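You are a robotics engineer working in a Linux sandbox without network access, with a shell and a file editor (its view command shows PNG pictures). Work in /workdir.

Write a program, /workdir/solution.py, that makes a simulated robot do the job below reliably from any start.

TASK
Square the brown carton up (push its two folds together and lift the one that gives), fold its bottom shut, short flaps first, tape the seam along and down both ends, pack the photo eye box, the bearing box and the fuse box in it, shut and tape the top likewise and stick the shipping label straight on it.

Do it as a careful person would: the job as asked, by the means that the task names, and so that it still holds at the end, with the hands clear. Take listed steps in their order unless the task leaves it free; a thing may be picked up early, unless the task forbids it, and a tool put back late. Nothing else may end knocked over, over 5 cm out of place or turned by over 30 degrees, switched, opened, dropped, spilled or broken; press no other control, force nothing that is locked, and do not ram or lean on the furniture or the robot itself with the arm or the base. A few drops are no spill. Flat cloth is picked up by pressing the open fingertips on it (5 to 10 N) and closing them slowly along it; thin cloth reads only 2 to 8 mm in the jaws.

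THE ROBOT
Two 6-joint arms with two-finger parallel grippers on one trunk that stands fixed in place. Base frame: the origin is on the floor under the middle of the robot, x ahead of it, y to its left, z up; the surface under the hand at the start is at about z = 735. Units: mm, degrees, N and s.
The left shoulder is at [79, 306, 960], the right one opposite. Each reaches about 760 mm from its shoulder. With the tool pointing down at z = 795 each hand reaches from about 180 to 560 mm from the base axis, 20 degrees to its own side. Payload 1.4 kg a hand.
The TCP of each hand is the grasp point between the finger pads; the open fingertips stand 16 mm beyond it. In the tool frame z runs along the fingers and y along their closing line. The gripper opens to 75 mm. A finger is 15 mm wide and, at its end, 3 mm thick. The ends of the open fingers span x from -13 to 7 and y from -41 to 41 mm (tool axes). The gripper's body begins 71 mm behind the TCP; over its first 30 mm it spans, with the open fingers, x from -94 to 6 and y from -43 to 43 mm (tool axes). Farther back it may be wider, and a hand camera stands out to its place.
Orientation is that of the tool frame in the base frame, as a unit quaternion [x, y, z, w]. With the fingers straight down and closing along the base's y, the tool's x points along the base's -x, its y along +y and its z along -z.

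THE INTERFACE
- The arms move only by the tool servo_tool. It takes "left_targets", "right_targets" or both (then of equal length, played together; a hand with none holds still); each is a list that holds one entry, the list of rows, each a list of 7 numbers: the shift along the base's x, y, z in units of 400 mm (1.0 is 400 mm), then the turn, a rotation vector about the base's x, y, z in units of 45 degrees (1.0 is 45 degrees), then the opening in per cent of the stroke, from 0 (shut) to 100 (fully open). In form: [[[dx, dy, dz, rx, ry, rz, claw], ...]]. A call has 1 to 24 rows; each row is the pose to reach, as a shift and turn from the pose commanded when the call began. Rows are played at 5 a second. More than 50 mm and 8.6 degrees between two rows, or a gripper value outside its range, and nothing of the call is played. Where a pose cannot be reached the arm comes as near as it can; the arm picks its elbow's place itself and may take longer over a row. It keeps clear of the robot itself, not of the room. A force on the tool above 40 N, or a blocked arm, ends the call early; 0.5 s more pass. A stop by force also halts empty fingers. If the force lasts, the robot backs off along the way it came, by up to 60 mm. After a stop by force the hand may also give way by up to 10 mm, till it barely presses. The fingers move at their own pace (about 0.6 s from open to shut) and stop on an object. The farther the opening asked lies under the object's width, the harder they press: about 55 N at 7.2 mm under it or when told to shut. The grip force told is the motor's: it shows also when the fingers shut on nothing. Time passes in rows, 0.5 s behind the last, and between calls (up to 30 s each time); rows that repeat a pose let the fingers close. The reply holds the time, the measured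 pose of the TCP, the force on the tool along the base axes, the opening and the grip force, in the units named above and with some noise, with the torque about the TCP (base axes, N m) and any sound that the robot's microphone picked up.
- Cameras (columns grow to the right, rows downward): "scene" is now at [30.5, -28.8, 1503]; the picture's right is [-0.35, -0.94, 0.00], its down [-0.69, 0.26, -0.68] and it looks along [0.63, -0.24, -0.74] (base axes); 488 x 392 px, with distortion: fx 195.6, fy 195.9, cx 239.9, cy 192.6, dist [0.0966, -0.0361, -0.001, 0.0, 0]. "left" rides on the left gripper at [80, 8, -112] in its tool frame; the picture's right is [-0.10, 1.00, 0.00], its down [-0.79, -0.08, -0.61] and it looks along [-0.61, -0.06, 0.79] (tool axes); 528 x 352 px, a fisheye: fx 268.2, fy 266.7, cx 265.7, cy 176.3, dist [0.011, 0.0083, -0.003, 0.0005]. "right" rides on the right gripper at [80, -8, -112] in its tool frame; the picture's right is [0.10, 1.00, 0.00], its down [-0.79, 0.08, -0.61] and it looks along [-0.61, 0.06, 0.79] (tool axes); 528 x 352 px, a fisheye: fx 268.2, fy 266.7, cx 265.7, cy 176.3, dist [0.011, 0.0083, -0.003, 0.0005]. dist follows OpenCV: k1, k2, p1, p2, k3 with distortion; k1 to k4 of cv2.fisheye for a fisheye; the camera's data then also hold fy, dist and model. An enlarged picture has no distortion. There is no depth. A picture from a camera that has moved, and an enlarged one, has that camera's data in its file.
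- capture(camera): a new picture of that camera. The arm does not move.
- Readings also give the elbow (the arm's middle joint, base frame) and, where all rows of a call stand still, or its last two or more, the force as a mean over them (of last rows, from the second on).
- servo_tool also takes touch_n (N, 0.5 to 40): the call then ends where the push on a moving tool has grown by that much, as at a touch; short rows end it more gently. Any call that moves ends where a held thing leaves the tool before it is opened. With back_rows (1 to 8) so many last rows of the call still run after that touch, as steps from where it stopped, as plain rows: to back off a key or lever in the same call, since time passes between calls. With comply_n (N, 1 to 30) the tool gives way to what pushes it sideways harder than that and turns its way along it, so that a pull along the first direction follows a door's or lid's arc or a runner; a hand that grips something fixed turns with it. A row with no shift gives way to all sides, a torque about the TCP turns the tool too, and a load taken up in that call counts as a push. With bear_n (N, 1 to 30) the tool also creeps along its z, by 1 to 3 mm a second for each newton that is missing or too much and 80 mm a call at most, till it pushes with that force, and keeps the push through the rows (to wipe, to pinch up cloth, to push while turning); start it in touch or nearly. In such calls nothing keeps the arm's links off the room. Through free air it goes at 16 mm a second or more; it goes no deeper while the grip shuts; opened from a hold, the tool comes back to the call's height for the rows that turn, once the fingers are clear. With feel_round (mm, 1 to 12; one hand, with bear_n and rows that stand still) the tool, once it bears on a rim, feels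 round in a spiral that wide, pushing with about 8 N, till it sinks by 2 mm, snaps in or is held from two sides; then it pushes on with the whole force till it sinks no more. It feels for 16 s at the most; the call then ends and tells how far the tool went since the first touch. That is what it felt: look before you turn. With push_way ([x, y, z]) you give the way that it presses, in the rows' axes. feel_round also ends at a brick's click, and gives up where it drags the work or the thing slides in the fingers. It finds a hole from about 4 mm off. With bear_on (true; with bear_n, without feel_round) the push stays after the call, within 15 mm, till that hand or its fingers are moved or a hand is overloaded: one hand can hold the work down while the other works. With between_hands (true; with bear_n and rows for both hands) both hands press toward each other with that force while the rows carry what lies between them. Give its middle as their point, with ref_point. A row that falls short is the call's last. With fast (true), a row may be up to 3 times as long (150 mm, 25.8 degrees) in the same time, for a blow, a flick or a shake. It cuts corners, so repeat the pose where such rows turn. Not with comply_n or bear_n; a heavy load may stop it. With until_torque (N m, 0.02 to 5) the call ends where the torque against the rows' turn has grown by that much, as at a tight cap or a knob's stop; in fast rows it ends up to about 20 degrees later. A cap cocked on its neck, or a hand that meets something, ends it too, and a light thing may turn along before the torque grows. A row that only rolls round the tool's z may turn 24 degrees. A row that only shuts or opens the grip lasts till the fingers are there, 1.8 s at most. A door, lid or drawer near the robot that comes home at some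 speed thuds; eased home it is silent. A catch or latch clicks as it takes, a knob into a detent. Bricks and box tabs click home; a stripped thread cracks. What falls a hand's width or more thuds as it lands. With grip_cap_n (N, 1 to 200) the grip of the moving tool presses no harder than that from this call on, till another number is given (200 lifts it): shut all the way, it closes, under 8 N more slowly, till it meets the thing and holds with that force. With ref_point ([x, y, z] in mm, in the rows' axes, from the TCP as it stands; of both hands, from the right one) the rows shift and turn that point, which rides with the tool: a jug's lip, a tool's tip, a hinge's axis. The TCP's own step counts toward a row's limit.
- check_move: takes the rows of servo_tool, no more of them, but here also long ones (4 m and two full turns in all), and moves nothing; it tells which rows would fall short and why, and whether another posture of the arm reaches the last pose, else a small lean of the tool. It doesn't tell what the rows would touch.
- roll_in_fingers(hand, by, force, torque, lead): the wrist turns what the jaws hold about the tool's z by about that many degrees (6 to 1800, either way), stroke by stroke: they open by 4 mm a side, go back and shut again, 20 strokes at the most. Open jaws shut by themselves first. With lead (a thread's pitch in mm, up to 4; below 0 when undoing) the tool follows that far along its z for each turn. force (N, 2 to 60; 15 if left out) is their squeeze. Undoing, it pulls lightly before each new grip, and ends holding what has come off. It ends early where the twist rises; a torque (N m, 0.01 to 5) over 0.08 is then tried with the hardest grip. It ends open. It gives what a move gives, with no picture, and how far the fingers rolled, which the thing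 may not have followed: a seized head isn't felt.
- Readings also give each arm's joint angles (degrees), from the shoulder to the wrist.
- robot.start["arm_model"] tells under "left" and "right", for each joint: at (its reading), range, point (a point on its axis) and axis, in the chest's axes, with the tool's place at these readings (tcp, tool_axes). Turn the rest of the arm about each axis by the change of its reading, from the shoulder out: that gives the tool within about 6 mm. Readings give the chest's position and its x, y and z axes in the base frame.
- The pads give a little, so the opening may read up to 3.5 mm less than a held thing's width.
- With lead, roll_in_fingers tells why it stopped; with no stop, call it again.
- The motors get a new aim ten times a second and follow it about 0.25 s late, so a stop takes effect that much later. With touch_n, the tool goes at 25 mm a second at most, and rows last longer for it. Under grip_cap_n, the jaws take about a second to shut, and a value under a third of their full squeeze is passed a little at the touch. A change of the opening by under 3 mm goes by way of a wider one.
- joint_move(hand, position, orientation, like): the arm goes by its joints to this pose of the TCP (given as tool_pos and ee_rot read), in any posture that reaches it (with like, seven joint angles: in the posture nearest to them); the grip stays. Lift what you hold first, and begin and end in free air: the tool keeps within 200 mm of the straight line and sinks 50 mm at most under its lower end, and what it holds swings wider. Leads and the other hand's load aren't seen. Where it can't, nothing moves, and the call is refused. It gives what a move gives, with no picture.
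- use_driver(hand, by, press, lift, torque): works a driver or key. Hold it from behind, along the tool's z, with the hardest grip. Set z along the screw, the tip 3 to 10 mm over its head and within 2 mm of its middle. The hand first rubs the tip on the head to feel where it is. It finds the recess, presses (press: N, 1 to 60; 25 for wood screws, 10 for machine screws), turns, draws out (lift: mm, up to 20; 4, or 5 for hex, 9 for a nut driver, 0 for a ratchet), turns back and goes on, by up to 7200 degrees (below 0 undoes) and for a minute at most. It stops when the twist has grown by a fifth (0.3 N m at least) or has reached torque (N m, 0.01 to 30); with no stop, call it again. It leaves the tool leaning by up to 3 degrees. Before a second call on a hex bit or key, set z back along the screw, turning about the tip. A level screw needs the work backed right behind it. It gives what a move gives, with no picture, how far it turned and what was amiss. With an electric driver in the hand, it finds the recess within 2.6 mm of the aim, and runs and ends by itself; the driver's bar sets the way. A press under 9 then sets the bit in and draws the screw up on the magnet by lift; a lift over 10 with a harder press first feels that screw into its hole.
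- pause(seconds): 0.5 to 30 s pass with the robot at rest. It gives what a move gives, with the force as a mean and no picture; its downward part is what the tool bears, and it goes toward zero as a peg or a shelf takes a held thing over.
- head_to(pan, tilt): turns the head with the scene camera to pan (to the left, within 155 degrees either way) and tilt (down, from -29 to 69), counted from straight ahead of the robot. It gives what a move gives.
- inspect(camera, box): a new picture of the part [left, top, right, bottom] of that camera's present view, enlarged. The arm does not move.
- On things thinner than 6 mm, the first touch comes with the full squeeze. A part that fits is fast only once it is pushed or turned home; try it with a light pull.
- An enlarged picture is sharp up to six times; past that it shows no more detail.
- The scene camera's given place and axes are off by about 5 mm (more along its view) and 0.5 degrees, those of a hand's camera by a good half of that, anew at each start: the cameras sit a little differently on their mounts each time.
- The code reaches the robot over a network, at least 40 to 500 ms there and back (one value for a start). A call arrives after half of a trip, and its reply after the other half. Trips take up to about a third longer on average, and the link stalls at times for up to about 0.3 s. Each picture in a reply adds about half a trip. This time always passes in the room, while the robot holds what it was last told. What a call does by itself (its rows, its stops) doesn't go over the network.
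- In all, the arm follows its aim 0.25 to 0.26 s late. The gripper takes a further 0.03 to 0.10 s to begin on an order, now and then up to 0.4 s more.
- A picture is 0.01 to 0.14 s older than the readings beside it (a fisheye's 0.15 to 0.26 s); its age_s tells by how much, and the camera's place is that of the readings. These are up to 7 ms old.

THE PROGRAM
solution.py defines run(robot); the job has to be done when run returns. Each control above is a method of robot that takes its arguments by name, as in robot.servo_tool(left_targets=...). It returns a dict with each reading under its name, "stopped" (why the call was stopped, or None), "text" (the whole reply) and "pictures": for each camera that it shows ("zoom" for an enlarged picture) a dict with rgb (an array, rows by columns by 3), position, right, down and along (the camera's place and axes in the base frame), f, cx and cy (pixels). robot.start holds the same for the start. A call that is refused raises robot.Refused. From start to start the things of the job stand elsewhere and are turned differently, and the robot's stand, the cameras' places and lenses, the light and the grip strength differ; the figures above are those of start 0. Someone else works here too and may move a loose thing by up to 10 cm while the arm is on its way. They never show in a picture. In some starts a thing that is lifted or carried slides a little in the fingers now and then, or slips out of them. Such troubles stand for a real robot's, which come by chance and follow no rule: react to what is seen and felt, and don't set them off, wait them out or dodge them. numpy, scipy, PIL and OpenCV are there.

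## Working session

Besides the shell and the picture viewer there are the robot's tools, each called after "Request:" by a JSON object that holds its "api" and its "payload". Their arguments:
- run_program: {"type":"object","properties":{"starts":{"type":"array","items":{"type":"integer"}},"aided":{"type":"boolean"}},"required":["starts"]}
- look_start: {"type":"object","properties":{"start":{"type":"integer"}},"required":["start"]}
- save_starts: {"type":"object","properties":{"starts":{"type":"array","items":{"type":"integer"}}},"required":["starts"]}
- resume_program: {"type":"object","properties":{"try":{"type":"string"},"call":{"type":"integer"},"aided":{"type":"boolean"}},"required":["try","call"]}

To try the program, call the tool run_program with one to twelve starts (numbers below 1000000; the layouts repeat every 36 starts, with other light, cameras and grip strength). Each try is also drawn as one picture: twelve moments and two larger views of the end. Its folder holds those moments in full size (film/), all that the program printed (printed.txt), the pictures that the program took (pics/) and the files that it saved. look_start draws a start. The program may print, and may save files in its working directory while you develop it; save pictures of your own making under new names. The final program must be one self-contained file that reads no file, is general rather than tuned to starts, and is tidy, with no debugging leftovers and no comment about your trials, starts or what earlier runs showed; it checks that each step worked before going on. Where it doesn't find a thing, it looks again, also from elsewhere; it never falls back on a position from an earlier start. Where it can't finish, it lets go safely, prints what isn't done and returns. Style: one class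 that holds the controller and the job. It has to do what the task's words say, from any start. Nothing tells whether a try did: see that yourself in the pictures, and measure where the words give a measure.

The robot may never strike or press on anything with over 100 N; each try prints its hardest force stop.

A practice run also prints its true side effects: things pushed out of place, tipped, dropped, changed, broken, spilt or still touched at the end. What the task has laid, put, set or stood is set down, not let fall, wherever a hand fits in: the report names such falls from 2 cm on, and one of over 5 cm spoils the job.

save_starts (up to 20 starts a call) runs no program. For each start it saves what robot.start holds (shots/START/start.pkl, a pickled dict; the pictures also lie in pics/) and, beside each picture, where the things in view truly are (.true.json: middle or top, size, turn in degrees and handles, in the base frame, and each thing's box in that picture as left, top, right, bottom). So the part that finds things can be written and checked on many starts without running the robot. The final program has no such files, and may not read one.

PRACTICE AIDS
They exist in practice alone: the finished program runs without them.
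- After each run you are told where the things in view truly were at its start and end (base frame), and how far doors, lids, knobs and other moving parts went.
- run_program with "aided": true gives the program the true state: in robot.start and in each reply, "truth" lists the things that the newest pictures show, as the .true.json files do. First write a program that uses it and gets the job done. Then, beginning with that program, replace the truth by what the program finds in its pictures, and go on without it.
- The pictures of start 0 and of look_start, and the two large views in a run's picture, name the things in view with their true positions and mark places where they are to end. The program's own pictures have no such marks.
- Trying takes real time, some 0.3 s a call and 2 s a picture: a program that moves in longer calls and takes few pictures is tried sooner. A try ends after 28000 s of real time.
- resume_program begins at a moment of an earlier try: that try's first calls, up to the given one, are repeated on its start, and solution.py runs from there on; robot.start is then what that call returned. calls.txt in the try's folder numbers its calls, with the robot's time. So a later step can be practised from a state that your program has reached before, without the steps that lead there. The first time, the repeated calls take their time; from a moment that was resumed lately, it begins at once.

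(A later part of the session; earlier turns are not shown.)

```bash
cd /workdir && cat src/g_job.py
```

```text
    # ------------------------------------------------------------ handling

    def retry(self, work, *arguments, tries=3):
        """Does a piece of work; if it fails, the hands let go and it begins again."""
        before = self.doubt
        try:
            for left in range(tries, 0, -1):
                try:
                    return work(*arguments)
                except (RuntimeError, self.robot.Refused):
                    self.doubt = 3.
                    self.let_go()
                    if left == 1:
                        raise
        finally:
            self.doubt = before

    def let_go(self):
        """Puts back what the hands hold, and takes them clear. A hand that can't move yet is tried again after the other."""
        carton, low = self.blocks(['carton']), [*SIDE]
        for hand in low * 2:
            if self.opening(hand) < 1.5:
                self.loads[hand] = EMPTY
            tip = self.tip(hand)
            over = [corners[7, 2] + 45 - tip[2, 3] for corners in carton if gap(origin(tip), corners) < 10]
            width = 0 if self.loads[hand].weight else min(75, self.opening(hand) + 12)
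            if hand in low:
                with suppress(RuntimeError, self.robot.Refused):
                    self.follow({hand: way(shift(z=np.array([0, max(60 * (tip[2, 3] < 1000), *over, 0)])) @ tip, width)})
                    low.remove(hand)
        for hand in sorted(SIDE, key=lambda hand: self.loads[hand].weight):
            with suppress(RuntimeError, self.robot.Refused):
                if self.loads[hand].weight:
                    self.put_back(hand)
                self.stand_back(hands=[hand])
        self.cap = FIRM

    def grasp(self, hand, name, phases, grip):
        """Picks up a box or the gun. Its home is kept till it is set down."""
        box = self.boxes.get(name)
        width = box.wide if box else HANDLE
        self.approach({hand: phases})
        offset = self.confirm(hand, name)
        _, down, shut, lift = (moved(offset, whole) for whole in phases)
        self.follow({hand: down})
        offset = self.trim(hand, part(down, [-1]), 1, 4) if 5 < length(self.miss(hand, down)) < 14 else shift()
        if length(self.miss(hand, down)) > 9:
            raise RuntimeError(f'the hand did not get round the {name}')
        self.cap = GENTLE if box else FIRM
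        self.follow({hand: moved(offset, shut)}, hold=5)
        if not -6 < self.opening(hand) - width < 12:
            if box and abs(self.opening(hand) - box.high) < 4:
                self.boxes[name] = on_its_side(box)
            raise RuntimeError(f'the {name} is not in the fingers')
        place = self.places.pop(name)
        homeward = on_table(*self.homes.setdefault(name, place)) @ inverse(on_table(*place))
        back = homeward @ np.concatenate([lift.poses[::-1], shut.poses]) @ inverse(grip)
        if not box:
            grip = grip @ nudge(six_of(inverse(shut.poses[-1]) @ self.tip(hand)) * (1, 0, 1, 0, 1, 0))
            self.seated = self.hand_view(hand)
        self.loads[hand] = box_load(box, grip) if box else gun_load(grip)
        self.returns[hand] = name, back, grip, down.widths[0]
        self.follow({hand: lift})
        if self.opening(hand) < width - 6:
            raise RuntimeError(f'the {name} slipped')

    def put_back(self, hand):
        """Sets down what the hand holds at that thing's home."""
        name, back, grip, width = self.returns[hand]
        if name not in BOXES:
            self.approach({hand: [way(back[0] @ grip)]})
            grip = self.gun_seat()[0]
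        self.set_down(hand, name, leaving(back @ grip, width), self.homes[name])

    def set_down(self, hand, name, phases, place=None):
        """Sets down what the hand holds; place is where that then lies on the table. A box that catches is tried to each side."""
        width, meant = self.opening(hand), phases
        self.approach({hand: [part(phases[0], slice(-2))]})
        offset = self.trim(hand, part(phases[0], [-3]), X + Y, 3)
        for aside in (0, 8, -8):
            phases = [moved(shift(*aside * meant[0].poses[-1, :2, 0]) @ offset, whole) for whole in meant]
            self.follow({hand: part(phases[0], slice(-3 if aside else -2, None))}, 10, 2)
            miss = origin(self.tip(hand)) - origin(meant[0].poses[-1])
            if miss[2] < 11 or name not in BOXES:
                break
        if self.opening(hand) < width / 2:
            raise RuntimeError(f'the {name} slipped')
        if miss[2] > 42 or length(miss[:2]) > 30:
            raise RuntimeError(f'the {name} does not go down')
        self.loads[hand] = EMPTY
        del self.homes[name]
        if place is not None:
            self.places[name] = place
        self.phase({hand: phases}, 1, hold=3)
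        self.phase({hand: phases}, 2, 22, 0)
        self.cap = FIRM

    def clutter(self, name, frames):
        """The cost of a thing's lying at these frames, for what is near it and the table's edges."""
        balls, radius = floor_balls(bounds(self.shape_of(name)) * (1, 1.5 if name in BOXES else 1, 1))
        edge = np.minimum(frames[..., 0, 3] - self.near, self.left - frames[..., 1, 3]).min(-1) - 45
        return self.hindrance(carry(frames, balls), radius, np.inf) + dread(edge, 8)

    def shift_box(self, name, drawback):
        """Carries a box to the spot on the table with the least drawback; if no hand gets round it, it is only pushed free."""
        self.stand_back()
        for other in {name} | set(BOXES) & set(self.places):
            self.refind(other)
        box, options = self.boxes[name], []
        grips = box_grips(box)
        with self.reaching_for(name) as start:
            picks = [self.effort([(hand, picking(box, grip))], start) for hand, grip in grips]
            for k in np.argsort(picks)[:4]:
                hand, grip = grips[k]

                def cost(spots):
                    return (self.effort([(hand, putting(box, grip))], spots) + self.clutter(name, on_table(*spots.T)[:, None])
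                            + drawback(spots) + length(spots[:, :2] - HANDY) / 100)
                if picks[k] < 12:
                    spot, total = search(cost, (self.near + 110, 100, start[2]), (90, 130, 120), 120)
                    options.append((total + picks[k], k, spot, self.plan(hand, picking(box, grip), start),
                                    self.plan(hand, putting(box, grip), spot)))
        if not options:
            return self.push_box(name)
        _, k, spot, pick, put = options[self.choose([option[0] for option in options])]
        hand, grip = grips[k]
        self.grasp(hand, name, pick, grip)
        self.set_down(hand, name, put, spot)

    def push_box(self, name):
        """Pushes a box to where a hand gets round it."""
        box, options = self.boxes[name], []
        with self.reaching_for(name) as start:
            for direction in range(0, 360, 90):
                spots = start + np.outer(range(30, 151, 20), (cos(start[2] + direction), sin(start[2] + direction), 0))
                picks = [self.effort([(hand, picking(box, grip))], spots) for hand, grip in box_grips(box)]
                gains = (np.min(picks, 0).clip(0, 30) + length(spots - start) / 40 + length(spots[:, :2] - HANDY) / 40
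                         + self.clutter(name, between(start, spots, (.4, .7, 1))))
                for hand in SIDE:
                    costs = gains + self.effort([(hand, pushing(box, direction))], start, spots)
                    options.append((costs.min(), hand, direction, spots[costs.argmin()]))
            _, hand, direction, spot = options[self.choose([option[0] for option in options])]
            phases = self.plan(hand, pushing(box, direction), start, spot)
        self.approach({hand: [urged(phases[0], 1)]}, 12)
        self.places[name] = spot

    def facing(self, yaw):
        """The carton's place, with that one of its two like directions that is nearer to yaw."""
        x, y, now = self.places['carton']
        self.places['carton'] = np.array([x, y, yaw + wrap(now - yaw, 180)])
        return self.places['carton']

    def slide(self, goal):
        """Slides the folded carton toward a place, with a fingertip of each hand on it."""
        start, hull = self.places['carton'], bounds(self.shape)
        points = block(np.linspace(hull[0, 0] + 28, hull[7, 0] - 28, 5), np.linspace(hull[0, 1] + 28, hull[7, 1] - 28, 4), [0])
        actions, choices = [sliding(x, y) for x, y, _ in points], []
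        apart = length(points[:, None] - points)
        lopsided = length((points[:, None] + points)[..., :2] / 2 - hull.mean(0)[:2])
        for share in np.array((1, .6, .3)) * min(1, 40 / (abs(goal[2] - start[2]) + .1)):
            stop = start + share * (goal - start)
            left, right = (np.array([self.rate(hand, action, start, stop).min() for action in actions]) for hand in SIDE)
            leftward = (lambda ys: ys[:, None] - ys)(carry(between(start, stop, [.5])[0], points)[:, 1])
            costs = left[:, None] + right + dread(apart - 60, 40) + dread(leftward - 110, 20) + lopsided / 12 + 12 * (1 - share)
            choices.append((costs.min(), share, stop, np.unravel_index(costs.argmin(), costs.shape)))
        _, _, stop, chosen = min(choices)
        self.approach({hand: [urged(*self.plan(hand, actions[k], start, stop), 2.3)] for hand, k in zip(SIDE, chosen)}, 14)
        self.places['carton'] = stop

    def drag(self, hand, name, phases, width, goal):
        """Pinches a part of a thing that is so wide, and takes the thing along to goal."""
        plans = {hand: phases}
        self.approach(plans)
        self.cap = GENTLE
        self.phase(plans, 1, hold=5)
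        if self.opening(hand) < 1 or abs(self.opening(hand) - width) > 6:
            raise RuntimeError(f'the {name} is not in the fingers')
        self.follow({hand: urged(phases[2], 1.5)}, 12, 2)
        self.places[name] = goal
        self.phase(plans, 3, hold=3)
        self.cap = FIRM
        self.phase(plans, 4, 25, 0)

    def haul(self, goal, by_flap):
        """Takes the standing carton toward a place: between both hands, or by a long flap if that is allowed and easier."""
        start, action = self.places['carton'], dragging(self.middle)
        stops = np.vstack([goal, *(start + share * (goal - start) + block((0, -30), (0, -45, 45), [0]) for share in (.75, .5, .3))])
        motions = [shoving(int(-start[2] // 90) + k, self.middle) for k in (0, 1)]
        costs = [self.effort(self.both(tipping, *motion), start, stops) + dread(48 - abs(stops[:, 2] - start[2]), 4) for motion in motions]
        costs += [self.effort([(hand, action)], start, stops) + 4 for hand in SIDE if by_flap]
        costs += self.crowding(bounds(self.shape), start, stops) + 16 * labour(goal - stops) / labour(goal - start)
        means, k = divmod(self.choose(costs.ravel()), len(stops))
        if means < len(motions):
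            self.squeeze(motions[means], stops[k], self.shape, friction=1)
        else:
            hand = [*SIDE][means - len(motions)]
            self.drag(hand, 'carton', self.plan(hand, action, start, stops[k]), BOARD, stops[k])

    def tow_gun(self, drawback):
        """Draws the tape gun to the spot with the least drawback, and looks where it has got to."""
        action = towing()
        with self.reaching_for('tape gun') as start:
            def cost(spots):
                return (self.effort([('right', action)], start, spots) + drawback(spots)
                        + self.clutter('tape gun', between(start, spots, (.5, 1))))
            spot = search(cost, start, (60, 60, 14))[0]
            phases = self.plan('right', action, start, spot)
        self.approach({'right': [part(phases[0], [0])]})
        self.confirm('right', 'tape gun')
        self.gun_home = start if self.gun_home is None else self.gun_home
        self.drag('right', 'tape gun', phases, HANDLE, spot)
        self.stand_back(PARKED, ['right'])
        self.refind('tape gun')

    def squeeze(self, motion, goal, shape, friction=0):
        """Both hands squeeze the carton, carry out a motion that leaves it at goal in this shape, and let go."""
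        plans = {hand: self.plan(hand, action, self.places['carton'], goal) for hand, action in self.both(tipping, *motion)}
        self.approach(plans)
        self.phase(plans, 1, 8, 2)
        if self.span() < 2 * motion[1] - 25:
            raise RuntimeError('the carton is not between the hands')
        self.follow({hand: urged(phases[2], friction) for hand, phases in plans.items()}, 15)
        self.places['carton'], self.shape = goal, shape
        self.phase(plans, 3, 12, 0)

    def passages(self, goals, boxes):
        """The first stops of the carton's two ways to these places, straight and by the near edge, and the ways' costs."""
        start, hull = self.places['carton'], bounds(self.shape)
        corners = np.where((goals[:, :1] > start[0]) == (1, 0, 0), start, goals)
        roundabout = self.crowding(hull, start, corners, boxes) + self.crowding(hull, corners, goals, boxes)
        return np.array([goals, corners]), np.array([self.crowding(hull, start, goals, boxes), roundabout])

    def bring(self, works, yaw, wishes=lambda places, boxes: 0, by_flap=True):
        """Moves the carton, and boxes that are in the way, till works cost little; it is to point about at yaw."""
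        def cost(places, boxes=3):
            return (self.effort(works, places, boxes=boxes) + wishes(places, boxes) + self.passages(places, boxes)[1].min(0)
                    + dread(50 - abs(places[:, 2] - yaw), 3))
        seeds = block(range(320, 501, 45), range(-240, 61, 60), (yaw - 13, yaw + 5))
        goal = np.array([*self.places['carton'][:2], yaw])
        for content in range(2, 12):
            start = self.places['carton']
            goal, least = search(cost, np.vstack([goal, start, seeds]), np.array((40, 45, 13)), 60, 5)
            if cost(start[None])[0] < least + content:
                goal = start
            total, blame = cost(goal[None], np.inf)[0], {}
            for name in set(BOXES) & set(self.places):
                place = self.places.pop(name)
                blame[name], self.places[name] = total - cost(goal[None], np.inf)[0], place
            stops, costs = self.passages(goal[None], 3)
            stop = stops[costs.argmin(), 0]
            if max([0, *blame.values()]) > 4 + content:
                with suppress(RuntimeError, self.robot.Refused):
                    self.retry(self.shift_box, max(blame, key=blame.get), self.intrusion(works, stop, goal), tries=2)
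            elif goal is start:
                return
            elif self.corner < 10:
                self.slide(stop)
            else:
                self.haul(stop, by_flap)
            self.measure()

    def intrusion(self, works, stop, goal):
        """The drawback of a box at any spots, for the carton's way by stop to goal and for the hands at their works there."""
        floor, radius = floor_balls(bounds(self.shape))
        frames = between([self.places['carton'], stop], [stop, goal], (.5, .75, 1))
        balls = [(middle, radius) for middle in carry(frames, floor).reshape(-1, 3)]
        for hand, action, *load in works:
            whole = chain(action[self.rate(hand, action, goal, None, *load, boxes=0).argmin()][1])
            for middles in hand_balls(on_table(*goal) @ whole.poses, whole.widths, np.vstack([FINGER_BALLS, HAND_BALLS])):
                balls += zip(middles, np.r_[FINGER_BALLS[:, 3], HAND_BALLS[:, 3]])
        low = np.array([(*middle[:2], radius) for middle, radius in balls if middle[2] - radius < TABLE + 60])
        return lambda spots: dread((length(spots[:, None, :2] - low[:, :2]) - low[:, 2]).min(1) - 55, 20)

    def tip_over(self, motion, earlier, later, next_works):
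        """Gives the carton a quarter turn, from one shape into another and to where the next works cost little."""
        if self.measure(earlier, later):
            return
        start, works, hull = self.places['carton'], self.both(tipping, *motion), bounds(earlier + later)
        goal = search(lambda places: self.effort(works, start, places) + self.effort(next_works, places, boxes=3)
                      + self.crowding(hull, start, places), start, (35, 45, 8))[0]
        self.squeeze(motion, goal, later)
        if self.measure(later, earlier):
            raise RuntimeError('the carton did not turn over')

    # ------------------------------------------------------------ the steps

    def both(self, action, *arguments):
        return [(hand, action(hand, *arguments)) for hand in SIDE]

    def span(self):
        return length(origin(self.tip('left')) - origin(self.tip('right')))

    def clear_table(self):
        """Takes the boxes to the left, where the standing carton will not shut them in."""
        for name in [*BOXES] * 2:
            if name not in self.places or self.places[name][1] < 0:
                self.shift_box(name, lambda spots: dread(spots[:, 1] - 20, 35))

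    def square_up(self):
        """Opens the carton and holds it beyond square, for so long that it springs back to square."""
        for height in (8.5, 10, 7, 9.3, 7.8, 11, 8.5):
            self.measure_corner()
            if 88.5 < self.corner < 98:
                return
            if self.corner < 10:
                self.shape = lying_shape(FLAT)
                self.bring(self.both(squaring, 'right', FLAT) + self.both(tipping, *STAND_UP), -90,
                           lambda places, boxes: self.hindrance(carry(on_table(*places.T), SWEEP)[:, None], 8, boxes))
            pusher = 'right' if self.corner < 90 else 'left'
            corner = min(self.corner, 180 - self.corner)
            plans = {hand: self.plan(hand, action) for hand, action in self.both(squaring, pusher, corner, height)}
            self.approach(plans)
            if corner > 10:
                self.follow({hand: chain(phases[2:5]) for hand, phases in plans.items()}, 20, 0)
            elif not self.break_open(plans):
                continue
            self.shape = lying_shape(80)
            self.phase(plans, 5, 12, 2)
            self.phase(plans, 6, 25, 0)
            self.phase({pusher: plans[pusher]}, 7, 10)
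            self.reading = self.robot.pause(seconds=WALL_HOLD if pusher == 'right' else .5)
            self.phase({pusher: plans[pusher]}, 8, 18, 0)
        raise RuntimeError('the carton does not stay square')

    def break_open(self, plans):
        """Pushes the folds of the folded carton together and lifts one. If it does not give, the hands leave it."""
        self.phase(plans, 1, 4, 3)
        for hand in SIDE:
            if abs(self.tip(hand)[2, 3] - TABLE) < 6:
                self.touches[hand].append(self.bent_joints(hand))
                self.fit_arm(hand)
        self.follow({'left': plans['left'][2], 'right': part(plans['right'][0], [-1])}, 6)
        rise = self.trim('right', plans['right'][2], Z, .9)
        self.follow({'left': part(plans['left'][3], [0]), 'right': moved(rise, part(plans['right'][3], [0]))}, 10, 2)
        flat = self.span()
        if flat > CARTON_LENGTH + CARTON_WIDTH - 12:
            self.follow({'left': plans['left'][3], 'right': moved(rise, plans['right'][3])}, 10, 2)
            self.phase(plans, 4, 6, 3)
            if 8 < flat - self.span() < 40:
                return True
            self.follow({hand: part(chain(phases[:5]), [14, 12, 10, 8, 6]) for hand, phases in plans.items()}, 15)
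        self.follow({hand: part(chain(phases[:5]), [4, 3, 1, 0]) for hand, phases in plans.items()}, 15)
        return False

    def stand_up(self):
        self.tip_over(STAND_UP, lying_shape(self.corner), standing(UPSIDE_DOWN), self.both(creasing, UPSIDE_DOWN))

    def lay_on_end(self):
        self.facing(0)
        self.tip_over(LAY_ON_END, standing(UPSIDE_DOWN, SHUT, SHUT), ON_END, self.both(tipping, *SET_UPRIGHT))

    def set_upright(self):
        self.tip_over(SET_UPRIGHT, ON_END, standing(UPRIGHT), [])
        self.middle = UPRIGHT

    def fold_short_flaps(self):
        """The hands take turns: one creases its flap while the other holds the carton."""
        self.facing(-90)
        states = [*itertools.product((0, SPRUNG, 90), repeat=2)] if self.doubt else [OPEN]
        rests = states[self.measure(*(standing(self.middle, state) for state in states))]
        works = [(hand, creasing(hand, self.middle, rest)) for hand, rest in zip(SIDE, rests)]
        self.bring(works, -90)
        plans = {hand: self.plan(hand, action) for hand, action in works}
        self.approach(plans)
        for hand, hold in ('left', plans['right'][1]), ('right', plans['left'][3]):
            self.phase({'right': plans['right']}, 1 if hand == 'left' else 2)
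            self.follow({hand: plans[hand][3], OTHER[hand]: against(hold, plans[hand][3])}, 15)
            if length(self.miss(hand, plans[hand][3])) > 22:
                raise RuntimeError('a short flap does not fold')
        self.reading = self.robot.pause(seconds=FLAP_HOLD)
        self.phase(plans, 4, 20, 0)
        if self.measure(standing(self.middle, SHUT), standing(self.middle)):
            raise RuntimeError('the short flaps stay up')

    def choose_gun_grip(self):
        """The hand's pose on the gun, the phases of taking it, and their cost."""
        action = arming()
        with self.reaching_for('tape gun') as place:
            costs = self.rate('right', action, place)
        best = self.choose(costs)
        return gun_grip(*GUN_GRIPS[best][1][:2]), [moved(on_table(*place), whole) for whole in action[best][1]], costs.min()

    def fetch_gun(self):
        """Looks for the tape gun, and draws it nearer if the hand cannot take it well where it lies."""
        self.stand_back(PARKED, ['right'])
        self.refind('tape gun')
        for content in (6, 12, 20):
            start = self.places['tape gun']
            if self.choose_gun_grip()[2] < content:
                return
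            self.tow_gun(lambda spots: self.effort([('right', arming())], spots) * 2 + labour(spots - start) / 2)
        raise RuntimeError('the tape gun is out of reach')

    def return_gun(self):
        for _ in range(4):
            if self.gun_home is None:
                return
            self.stand_back(PARKED, ['right'])
            self.refind('tape gun')
            if labour(self.places['tape gun'] - self.gun_home) < .5:
                return
            self.tow_gun(lambda spots: 25 * labour(spots - self.gun_home))
        raise RuntimeError('the tape gun is not back in its place')

    def tape_shut(self):
        """Folds the long flaps, holds them with the left hand and tapes them with the right."""
        self.facing(0)
        states = [*itertools.product((0, SPRUNG), repeat=2), SHUT] if self.doubt else [OPEN]
        rests = states[self.measure(*(standing(self.middle, SHUT, state) for state in states))]
        self.fetch_gun()
        grip, low = self.choose_gun_grip()[0], 40 if self.doubt else 42
        seam, side = holding(self.middle)
        folds = [(hand, folding(hand, self.middle, rest)) for hand, rest in zip(SIDE, rests)]
        works = folds + [('left', seam), ('left', side), ('right', taping(self.middle, grip, low), gun_load(grip))]
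        works += self.both(tipping, *LAY_ON_END) * (self.middle == UPSIDE_DOWN)
        self.bring(works, 10, by_flap=not any(rests))
        seam, side = self.plan('left', side if rests == SHUT else seam), self.plan('left', side)
        if rests == SHUT:
            self.approach({'left': seam}, 15)
        else:
            self.fold_long_flaps({hand: self.plan(hand, action) for hand, action in folds}, seam[0])
        whole = self.roll_tape(self.start_tape(self.take_gun(low), seam[0]), seam, side)
        self.stand_back(hands=['left'])
        self.put_back('right')
        self.measure()
        if not whole or self.tape_cover() < .8:
            raise RuntimeError('the seam is not taped in one piece')

    def fold_long_flaps(self, plans, hold):
        """Both hands fold a flap; then the left one goes on to hold both down."""
        self.approach(plans)
        self.phase(plans, 1, 9, 2)
        if max(length(self.miss(hand, plans[hand][1]) * (1, 1, 1.7)) for hand in SIDE) > 28:
            raise RuntimeError('the long flaps do not shut')
        self.shape = standing(self.middle, SHUT, SHUT)
        self.reading = self.robot.pause(seconds=8.)
        self.follow({'left': chain([plans['left'][2], hold])}, 15, 2)
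        if abs(self.miss('left', hold)[2] - 3) > 8:
            raise RuntimeError('the long flaps do not lie flat')
        self.phase({'right': plans['right']}, 2, 22, 0)

    def take_gun(self, low):
        """Takes the gun behind the carton and gives the phases of taping; if it slides far in the fingers, it is taken anew."""
        for _ in range(3):
            grip, pick, _ = self.choose_gun_grip()
            self.grasp('right', 'tape gun', pick, grip)
            self.approach({'right': self.plan('right', taping(self.middle, grip, low), load=self.loads['right'])})
            grip, seen = self.gun_seat()
            action = taping(self.middle, grip, low)
            if seen and self.effort([('right', action, self.loads['right'])], self.places['carton']) < 40:
                return self.plan('right', action, load=self.loads['right'])
            self.put_back('right')
            self.stand_back(PARKED, ['right'])
            self.refind('tape gun')
        raise RuntimeError('the tape gun slides in the fingers')

    def start_tape(self, tape, hold):
        """Rolls the tape up the far wall; where it is not heard to run, a little to the side. Gives the phases for that line."""
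        across = direct(on_table(*self.places['carton']), Y)
        for aside, harder in (0, 1), (-17, 1.2), (0, 1.5), (17, 1.2):
            line = behind, far_wall, *_ = [moved(shift(*aside * across), whole) for whole in tape]
            offset = self.trim('right', part(behind, [-1]), 1, 6)
            if self.roll(moved(offset, far_wall._replace(forces=harder * far_wall.forces)), hold)[-1:] == ['rip']:
                return line
            if length(self.miss('right', far_wall)) > 25:
                self.roll(part(behind, [-1, 0]), hold)
                raise RuntimeError('the roller does not meet the wall')
            self.roll(part(far_wall, [-1])._replace(forces=0 * Z[None]), hold)
        raise RuntimeError('the tape does not stick')

    def roll_tape(self, tape, seam, side):
        """Runs the gun on and cuts the tape; the left hand gives way once that holds the flaps. Tells if it ran in one piece."""
        behind, _, far_edge, first_part, second_part, near_edge, near_wall, cut, away = tape
        heard = self.roll(far_edge, seam[0])
        if self.miss('right', far_edge) @ (X - Z) > 9:
            first_part = moved(self.trim('right', part(far_edge, [-1]), 1, 8), first_part)
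        heard += self.roll(first_part, seam[0])
        if heard[-1:] != ['rip'] or length(self.miss('right', first_part)) > 28:
            self.roll(part(behind, [0]), seam[0])
            raise RuntimeError('the tape does not run')
        self.follow({'left': chain([seam[1], side[0]])}, 15)
        heard += self.roll(second_part, side[0])
        on_wall = self.roll(near_edge, side[0])
        whole = 'snap' not in heard + on_wall
        on_wall += self.roll(near_wall, side[0])
        whole = whole and 'rip' in on_wall and (self.doubt or 'snap' not in on_wall)
        for k in range(len(cut.poses)):
            if on_wall[-1:] != ['snap']:
                on_wall += self.roll(part(cut, [k]), side[0])
        self.follow({'right': away, 'left': side[1]}, 20)
        return whole

    def roll(self, tape, hold):
        """The gun follows a way while the left hand holds the carton against it. Gives the sounds of the tape."""
        if length(self.miss('left', hold)) > 32:
            raise RuntimeError('the left hand has slipped off the carton')
        self.heard = ''
        self.follow({'right': tape, 'left': against(hold, tape)}, 11)
        return re.findall('rip|snap', self.heard)
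```

```bash
cd /workdir && cat src/e_arms.py
```

```text
# ---------------------------------------------------------------- the job

PARKED = {'left': np.array([75., -10, 100, 75, 0, 0]), 'right': np.array([-85., -10, 100, 75, 0, 0])}
READY = {'left': np.array([35., 0, 100, 60, 0, 0]), 'right': np.array([-42., 0, 100, 60, 0, 0])}
LOOKING = {'left': np.array([-5., 0, 100, 60, 0, 0]), 'right': np.array([-18., 0, 100, 60, 0, 0])}
OTHER = {'left': 'right', 'right': 'left'}
GENTLE, FIRM = 25., 200.                             # caps on the grip force
WALL_HOLD, FLAP_HOLD = 17., 7.                       # how long card is held bent to take its set
YAWS = {'carton': range(0, 360, 6), 'tape gun': range(0, 360, 6), 'label': range(-60, 61, 6), 'leaflet': range(-40, 41, 4)}
OVERHANG = 50.                                       # by how much the carton may stand out over the table's near edge
HANDY = np.array([380., 150])                        # where a box is easily reached and out of the way
NOWHERE = np.array([[-5000., 0, 0]])                 # a place where the carton would hinder nothing
CLOSE_UP = {'carton': 580, 'tape gun': 460, 'leaflet': 600}


class Packer:
    """Steers the arms, keeps track of the things on the table and does the job."""

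    def __init__(self, robot):
        self.robot, self.reading, self.heard = robot, robot.start, ''
        self.command = {hand: np.r_[self.read_joints(hand), 75] for hand in SIDE}    # joints and opening
        self.errors = {hand: np.zeros(15) for hand in SIDE}     # of the joints, the arm's place and its camera
        self.mounts = {hand: inverse(self.read_pose(hand)) @ view_of(robot.start['pictures'][hand])['pose'] for hand in SIDE}
        self.sightings, self.touches = ({hand: [] for hand in SIDE} for _ in range(2))
        self.loads, self.returns, self.homes, self.cap = dict.fromkeys(SIDE, EMPTY), {}, {}, FIRM
        self.adrift = set()                         # hands whose aim is not known
        self.boxes, self.gun_home, self.seated = dict(BOXES), None, None
        self.scene, self.sight, self.scene_error, self.near, self.left = None, None, np.eye(4), 150., 600.
        self.places, self.shape, self.corner, self.middle = {}, lying_shape(FLAT), FLAT, UPSIDE_DOWN
        self.random, self.doubt = np.random.default_rng(0), 0.

    # ------------------------------------------------------------ moving

    def read_pose(self, hand):
        pose = shift(*self.reading[hand + '_tool_pos'])
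        pose[:3, :3] = Rotation.from_quat(self.reading[hand + '_ee_rot']).as_matrix()
        return pose @ shift(z=TIP)

    def read_joints(self, hand):
        return solve_arm(hand, self.read_pose(hand))[0]

    def bent_joints(self, hand):
        """The readings with what the present push bends beyond them."""
        joints = self.read_joints(hand)
        return joints - (self.command[hand][:6] - joints) * STIFFNESS * FLEX

    def tip(self, hand):
        return true_pose(hand, self.bent_joints(hand), self.errors[hand])

    def opening(self, hand):
        return self.reading[hand + '_gripper_width']

    def posture(self, hand, poses):
        """The true joints for these poses, the frames of the arm, and the margin of its reach."""
        stand = shift(*self.errors[hand][6:9])
        joints, room = solve_arm(hand, inverse(stand) @ poses)
        return joints, [stand @ frame for frame in arm_frames(hand, joints)], room

    def orders(self, hand, joints, frames, forces, load):
        """The joints to command so that the soft arm stands at these, bears its load and exerts these forces.

        Also gives the lag that this would take; beyond MOST_LAG the forces are cut down.
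        """
        axes, sweeps = levers(frames)
        moments = np.cross(direct(frames[6], load.point), forces) + np.cross(direct(frames[6], load.centre), load.weight * Z)
        torques = (sweeps * (forces + load.weight * Z)[..., None, :] + axes * moments[..., None, :]).sum(-1) / 1000
        give = torques * (1 / STIFFNESS + FLEX)
        lag = length((np.radians(give)[..., None] * sweeps).sum(-2))
        return joints - self.errors[hand][:6] - sag(frames) + give * (MOST_LAG / np.maximum(lag, MOST_LAG))[..., None], lag

    def route_of(self, hand, whole):
        """The commands for a way."""
        joints = self.orders(hand, *self.posture(hand, whole.poses)[:2], whole.forces, self.loads[hand])[0]
        return np.column_stack([np.clip(joints, JOINT_LOW + .5, JOINT_HIGH - .5), whole.widths])

    def harmless(self, stop):
        """Whether a stop came of empty fingers leaving the card, or of the friction in an arm that is where it should be."""
        if 'left the tool' in stop:
            return not any(load.weight for load in self.loads.values())
        lags = [length(origin(arm_frames(hand, self.command[hand][:6])[6] - self.read_pose(hand)))
                for hand in SIDE if f'{hand} hand' in stop]
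        return max(lags, default=np.inf) < 15

    def drive(self, routes, step=36, hold=0, patience=2):
        """Takes the arms through lists of commands together, by rows of up to step mm."""
        def tools(hand, commands):
            return arm_frames(hand, commands[:, :6])[-1] @ shift(z=-TIP)
        count, cuts, rows = max(map(len, routes.values())) + hold, 1, {}
        routes = {hand: np.vstack([self.command[hand], route, *[route[-1]] * (count - len(route))]) for hand, route in routes.items()}
        for hand, route in routes.items():
            poses = tools(hand, route)
            steps = np.array([six_of(pose) for pose in inverse(poses[:-1]) @ poses[1:]])
            cuts = np.maximum(cuts, np.ceil(np.max([length(steps[:, :3]) / step, length(steps[:, 3:]) / 7,
                                                    abs(np.diff(route[:, :6], axis=0)).max(1) / 7], 0)).astype(int))
        for hand, route in routes.items():
            rows[hand] = np.vstack([np.linspace([*a[:6], b[6]], b, n + 1)[1:] for a, b, n in zip(route, route[1:], cuts)])
        for first in range(0, cuts.sum(), 24):
            targets = {}
            for hand in rows:
                start, *poses = tools(hand, np.vstack([self.command[hand], rows[hand][first:first + 24]]))
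                targets[hand + '_targets'] = [[
                    [*((origin(pose) - origin(start)) / 400).tolist(), *(six_of(pose @ inverse(start))[3:] / 45).tolist(), float(row[6]) / .75]
                    for pose, row in zip(poses, rows[hand][first:])]]
            self.reading = self.robot.servo_tool(**targets, grip_cap_n=self.cap)
            self.heard += str(self.reading.get('heard', ''))
            stop, text = self.reading['stopped'] or '', self.reading['text']
            shorts = re.findall(r'(left|right) hand out of reach\D*(\d+).*?short by ([\d.]+)', text)
            done = first + min(map(int, [24, *re.findall(r'row (\d+)', stop), *(row for _, row, _ in shorts)]))
            self.command.update({hand: rows[hand][:done][-1] for hand in rows})
            if stop or shorts:
                patience -= bool(stop) and 'left the tool' not in stop
                fatal = stop and (patience < 0 or not self.harmless(stop))
                rest = {hand: np.vstack([self.command[hand], *rows.get(hand, [])[done:]]) for hand in (SIDE if stop else rows)}
                for hand in SIDE if stop else [hand for hand, _, _ in shorts]:
                    self.command[hand] = np.r_[self.read_joints(hand), self.command[hand][6]]
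                    self.adrift.add(hand)
                self.anchor(SIDE)
                if fatal:
                    raise RuntimeError(stop)
                if any(float(far) > (28 if 'other arm' in text else 12) for _, _, far in shorts):
                    raise RuntimeError('a pose was out of reach')
                if stop or done < cuts.sum():
                    self.drive({hand: route[0 if stop else 1:] for hand, route in rest.items()}, step, 0, patience)
                return

    def anchor(self, hands):
        """After a stop or a shortfall the robot has changed its aim; this gives it a known one where the arms stand."""
        for hand in sorted(self.adrift & set(hands)):
            joints = self.read_joints(hand)
            tool = arm_frames(hand, joints)[6] @ shift(z=-TIP)
            with suppress(self.robot.Refused):
                self.reading = self.robot.joint_move(hand=hand, position=origin(tool).tolist(),
                                                     orientation=Rotation.from_matrix(tool[:3, :3]).as_quat().tolist())
                self.command[hand] = np.r_[joints, self.command[hand][6]]
                self.adrift.remove(hand)

    def follow(self, ways, step=14, hold=1):
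        self.drive({hand: self.route_of(hand, whole) for hand, whole in ways.items()}, step, hold)

    def phase(self, plans, k, step=14, hold=1):
        """Follows one phase of the hands' plans."""
        self.follow({hand: phases[k] for hand, phases in plans.items()}, step, hold)

    def miss(self, hand, whole):
        """How far the hand, or the point that its load presses with, is from the end of a way."""
        point = self.loads[hand].point[None]
        return (carry(self.tip(hand), point) - carry(whole.poses[-1], point))[0]

    def trim(self, hand, whole, axes, within):
        """The joints stick: repeats a way till it ends where it should along these axes. Gives the shift that this took."""
        offset = 0 * Z
        for gain in (.9, .8, .7, .6, .5, .4):
            self.follow({hand: moved(shift(*offset), whole)}, 6)
            miss = self.miss(hand, whole) * axes
            if length(miss) < within:
                break
            offset = np.clip(offset - gain * miss, -8 * within, 8 * within)
        return shift(*offset)

    def arm_blocks(self, hand, joints):
        """Blocks round an arm whose joints truly stand so."""
        frames = arm_frames(hand, joints)
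        parts = [carry(frames[6], corners) for corners in HAND_BLOCKS]
        parts += [carry(frames[1], UPPER_ARM_BLOCK), carry(frames[2], FOREARM_BLOCK)]
        return [corners + self.errors[hand][6:9] for corners in parts]

    def table(self):
        return block((self.near, 1200), (-1200, 900), (TABLE - 60, TABLE))

    def shape_of(self, name):
        return box_shape(self.boxes[name]) if name in BOXES else SHAPES.get(name, self.shape)

    def blocks(self, names):
        return [carry(on_table(*self.places[name]), corners) for name in names if name in self.places
                for corners in HULLS.get(name) or [bounds(self.shape_of(name))]]

    @staticmethod
    def arm_balls(frames, widths, balls):
        """The middles and radii of balls round the hand, and of more round the wrist, the forearm and the upper arm."""
        arm = frames[4], frames[3], frames[2] @ shift(130, 0, ELBOW_RISE), frames[2], frames[1] @ shift(z=170)
        middles = hand_balls(frames[6], widths, balls), carry(frames[4], WRIST_MOTOR), np.stack([*map(origin, arm)], -2)
        return np.concatenate(middles, -2), np.r_[balls[:, 3], 27, 27, 40, 42, 40, 55, 50]

    @staticmethod
    def body_margin(frames, middles, radii):
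        """How far the balls of a hand and its wrist stay from its own upper arm and from the trunk."""
        middles, radii = middles[..., :-3, :], radii[:-3]
        gaps = [gap(carry(inverse(frames[1]), middles), UPPER_ARM_BLOCK), *(gap(middles, corners) for corners in TRUNK)]
        return (np.min(gaps, 0) - radii).min(-1)

    def travel(self, goals):
        """Takes hands to these commands round all that is in the way."""
        routes = {}
        self.anchor(goals)
        for hand, goal in goals.items():
            start, other = self.command[hand], OTHER[hand]
            balls = np.vstack([FINGER_BALLS, HAND_BALLS, self.loads[hand].balls])
            others = [self.command[other], *routes.get(other, [])[::-4]]
            blocks = [self.table(), *self.blocks(self.places), *(b for q in others for b in self.arm_blocks(other, q[:6] + self.errors[other][:6]))]

            def joints(bends, count):
                t = np.linspace(0, 1, count + 1)[:, None]
                bends = bends[..., None, :]
                bowed = start[:6] + t * (goal - start)[:6] + sin(180 * t) * bends[..., :6] + sin(360 * t) * bends[..., 6:]
                return np.clip(bowed, JOINT_LOW + .5, JOINT_HIGH - .5)

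            def cost(bends):
                path = joints(bends, 18)
                frames = [shift(*self.errors[hand][6:9]) @ frame for frame in arm_frames(hand, path + self.errors[hand][:6])]
                middles, radii = self.arm_balls(frames, np.full(path.shape[:-1], max(start[6], goal[6])), balls)
                margin = np.min([self.body_margin(frames, middles, radii),
                                 *((gap(middles, corners) - radii).min(-1) for corners in blocks)], 0)
                singular = dread(path[..., 2] - 26, 7) + dread(84 - abs(path[..., 4]), 5)
                return (dread(margin, 12) + singular).mean(-1) * 4 + length(np.diff(path, axis=-2)).sum(-1) / 25
            bends = search(cost, np.zeros(12), np.repeat((22, 8), 6), 40, 5)[0]
            count = 1 + int(abs(np.diff(joints(bends, 18), axis=0)).max(1).sum() / 5)
            routes[hand] = np.column_stack([joints(bends, count)[1:], np.full(count, goal[6])])
        self.drive(routes)

    def approach(self, plans, step=22):
        """Brings hands to the beginning of their plans, and through the first phase."""
        self.travel({hand: self.route_of(hand, part(phases[0], [0]))[0] for hand, phases in plans.items()})
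        self.phase(plans, 0, step)

    def stand_back(self, postures=READY, hands=SIDE):
        goals = {hand: np.r_[postures[hand], self.command[hand][6]] for hand in hands}
        goals = {hand: goal for hand, goal in goals.items() if abs(goal - self.command[hand]).max() > 3}
        if goals:
            self.travel(goals)

    # ------------------------------------------------------------ planning

    def hindrance(self, middles, radii, boxes):
        """The cost of balls coming near the things beside the carton; boxes is the most that a box can cost."""
        total = 0
        for name in set(self.places) - {'carton'}:
            margin = np.min([(gap(middles, corners) - radii).min((-1, -2)) for corners in self.blocks([name])], 0)
            total = total + np.minimum(dread(margin - 1.5 * self.doubt, 7), boxes if name in BOXES else np.inf)
        return total

    @contextmanager
    def reaching_for(self, name):
        """While the way to a thing is planned, it is not in the way itself, but the carton is. Gives its place."""
        place, self.places['still carton'] = self.places.pop(name), self.places['carton']
        try:
            yield place
        finally:
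            self.places[name] = place
            del self.places['still carton']

    def rate(self, hand, action, starts, goals=None, load=EMPTY, boxes=np.inf, blocks=()):
        """The cost of each option of an action, for each of these places or of these moves of its frame."""
        ways = Way(*map(np.stack, zip(*(chain(phases) for _, phases in action))))
        if np.ndim(goals) + np.ndim(starts) > 2:
            ways = part(ways, (slice(None), [*range(0, len(ways.widths[0]) - 1, 2), -1]))
        stands = between(starts, starts if goals is None else goals, ways.shares[0])[..., None, :, :, :]
        poses = stands @ ways.poses
        room = solve_arm(hand, shift(*-self.errors[hand][6:9]) @ poses)[1].min(-1)
        costs = np.array([cost for cost, _ in action]) + dread(room, 2.5)
        hopeful = costs < np.minimum(costs.min(-1, keepdims=True) + 25, 60)
        joints, frames, room = self.posture(hand, poses[hopeful])
        orders, lag = self.orders(hand, joints, frames, direct(stands, ways.forces)[hopeful], load)
        room = np.minimum(orders - JOINT_LOW, JOINT_HIGH - orders).min((-1, -2))
        widths = np.broadcast_to(ways.widths, poses.shape[:-2])[hopeful]
        middles, radii = self.arm_balls(frames, widths, np.vstack([FINGER_BALLS, load.balls, HAND_BALLS]))
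        own = slice(len(FINGER_BALLS) + len(load.balls), None)
        extra = dread(room, 2) / 2 + np.maximum(lag.max(-1) - MOST_LAG, 0) / 6 + self.hindrance(middles, radii, boxes)
        extra += dread((gap(middles[..., own, :], self.table()) - radii[own]).min((-1, -2)), 3)
        extra += dread(self.body_margin(frames, middles, radii).min(-1), 8)
        if len(blocks):
            extra += dread(np.min([(gap(middles, corners) - radii).min((-1, -2)) for corners in blocks], 0), 14)
        costs[hopeful] += extra
        costs[~hopeful] += 60
        return costs

    def effort(self, works, starts, goals=None, boxes=np.inf):
        """The cost of works, each a hand, an action and perhaps a load, when they are done in the best way."""
        return sum(self.rate(hand, action, starts, goals, *load, boxes=boxes).min(-1) for hand, action, *load in works)

    def choose(self, costs):
        """The index of the least cost; after a failure, others that are nearly as low get their chance."""
        return np.argmin(costs + self.doubt * self.random.random(len(costs)))

    def plan(self, hand, action, start=None, goal=None, load=EMPTY, blocks=()):
        """The phases of an action's best option, in the base frame; at the carton if no place is given."""
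        start = self.places['carton'] if start is None else start
        costs = self.rate(hand, action, start, goal, load, blocks=blocks)
        if costs.min() > 75:
            raise RuntimeError(f'the {hand} hand has no way there')
        return [moved(between(start, start if goal is None else goal, whole.shares), whole)
                for whole in action[self.choose(costs)][1]]

    def crowding(self, hull, start, goals, boxes=np.inf):
        """The cost of the carton's going to these places: for the way, what is near it and the table's edges."""
        balls, radius = floor_balls(hull)
        corners = carry(on_table(*goals.T), hull)
        edge = np.minimum(corners[..., 0].min(-1) - max(self.near - OVERHANG, TRUNK_FRONT), self.left - corners[..., 1].max(-1))
        moves = labour(goals - start)
        near = self.hindrance(carry(between(start, goals, (.25, .5, .75, 1)), balls), radius, boxes)
        return near + dread(edge, 8) + moves + 3 * (moves > 0)
```

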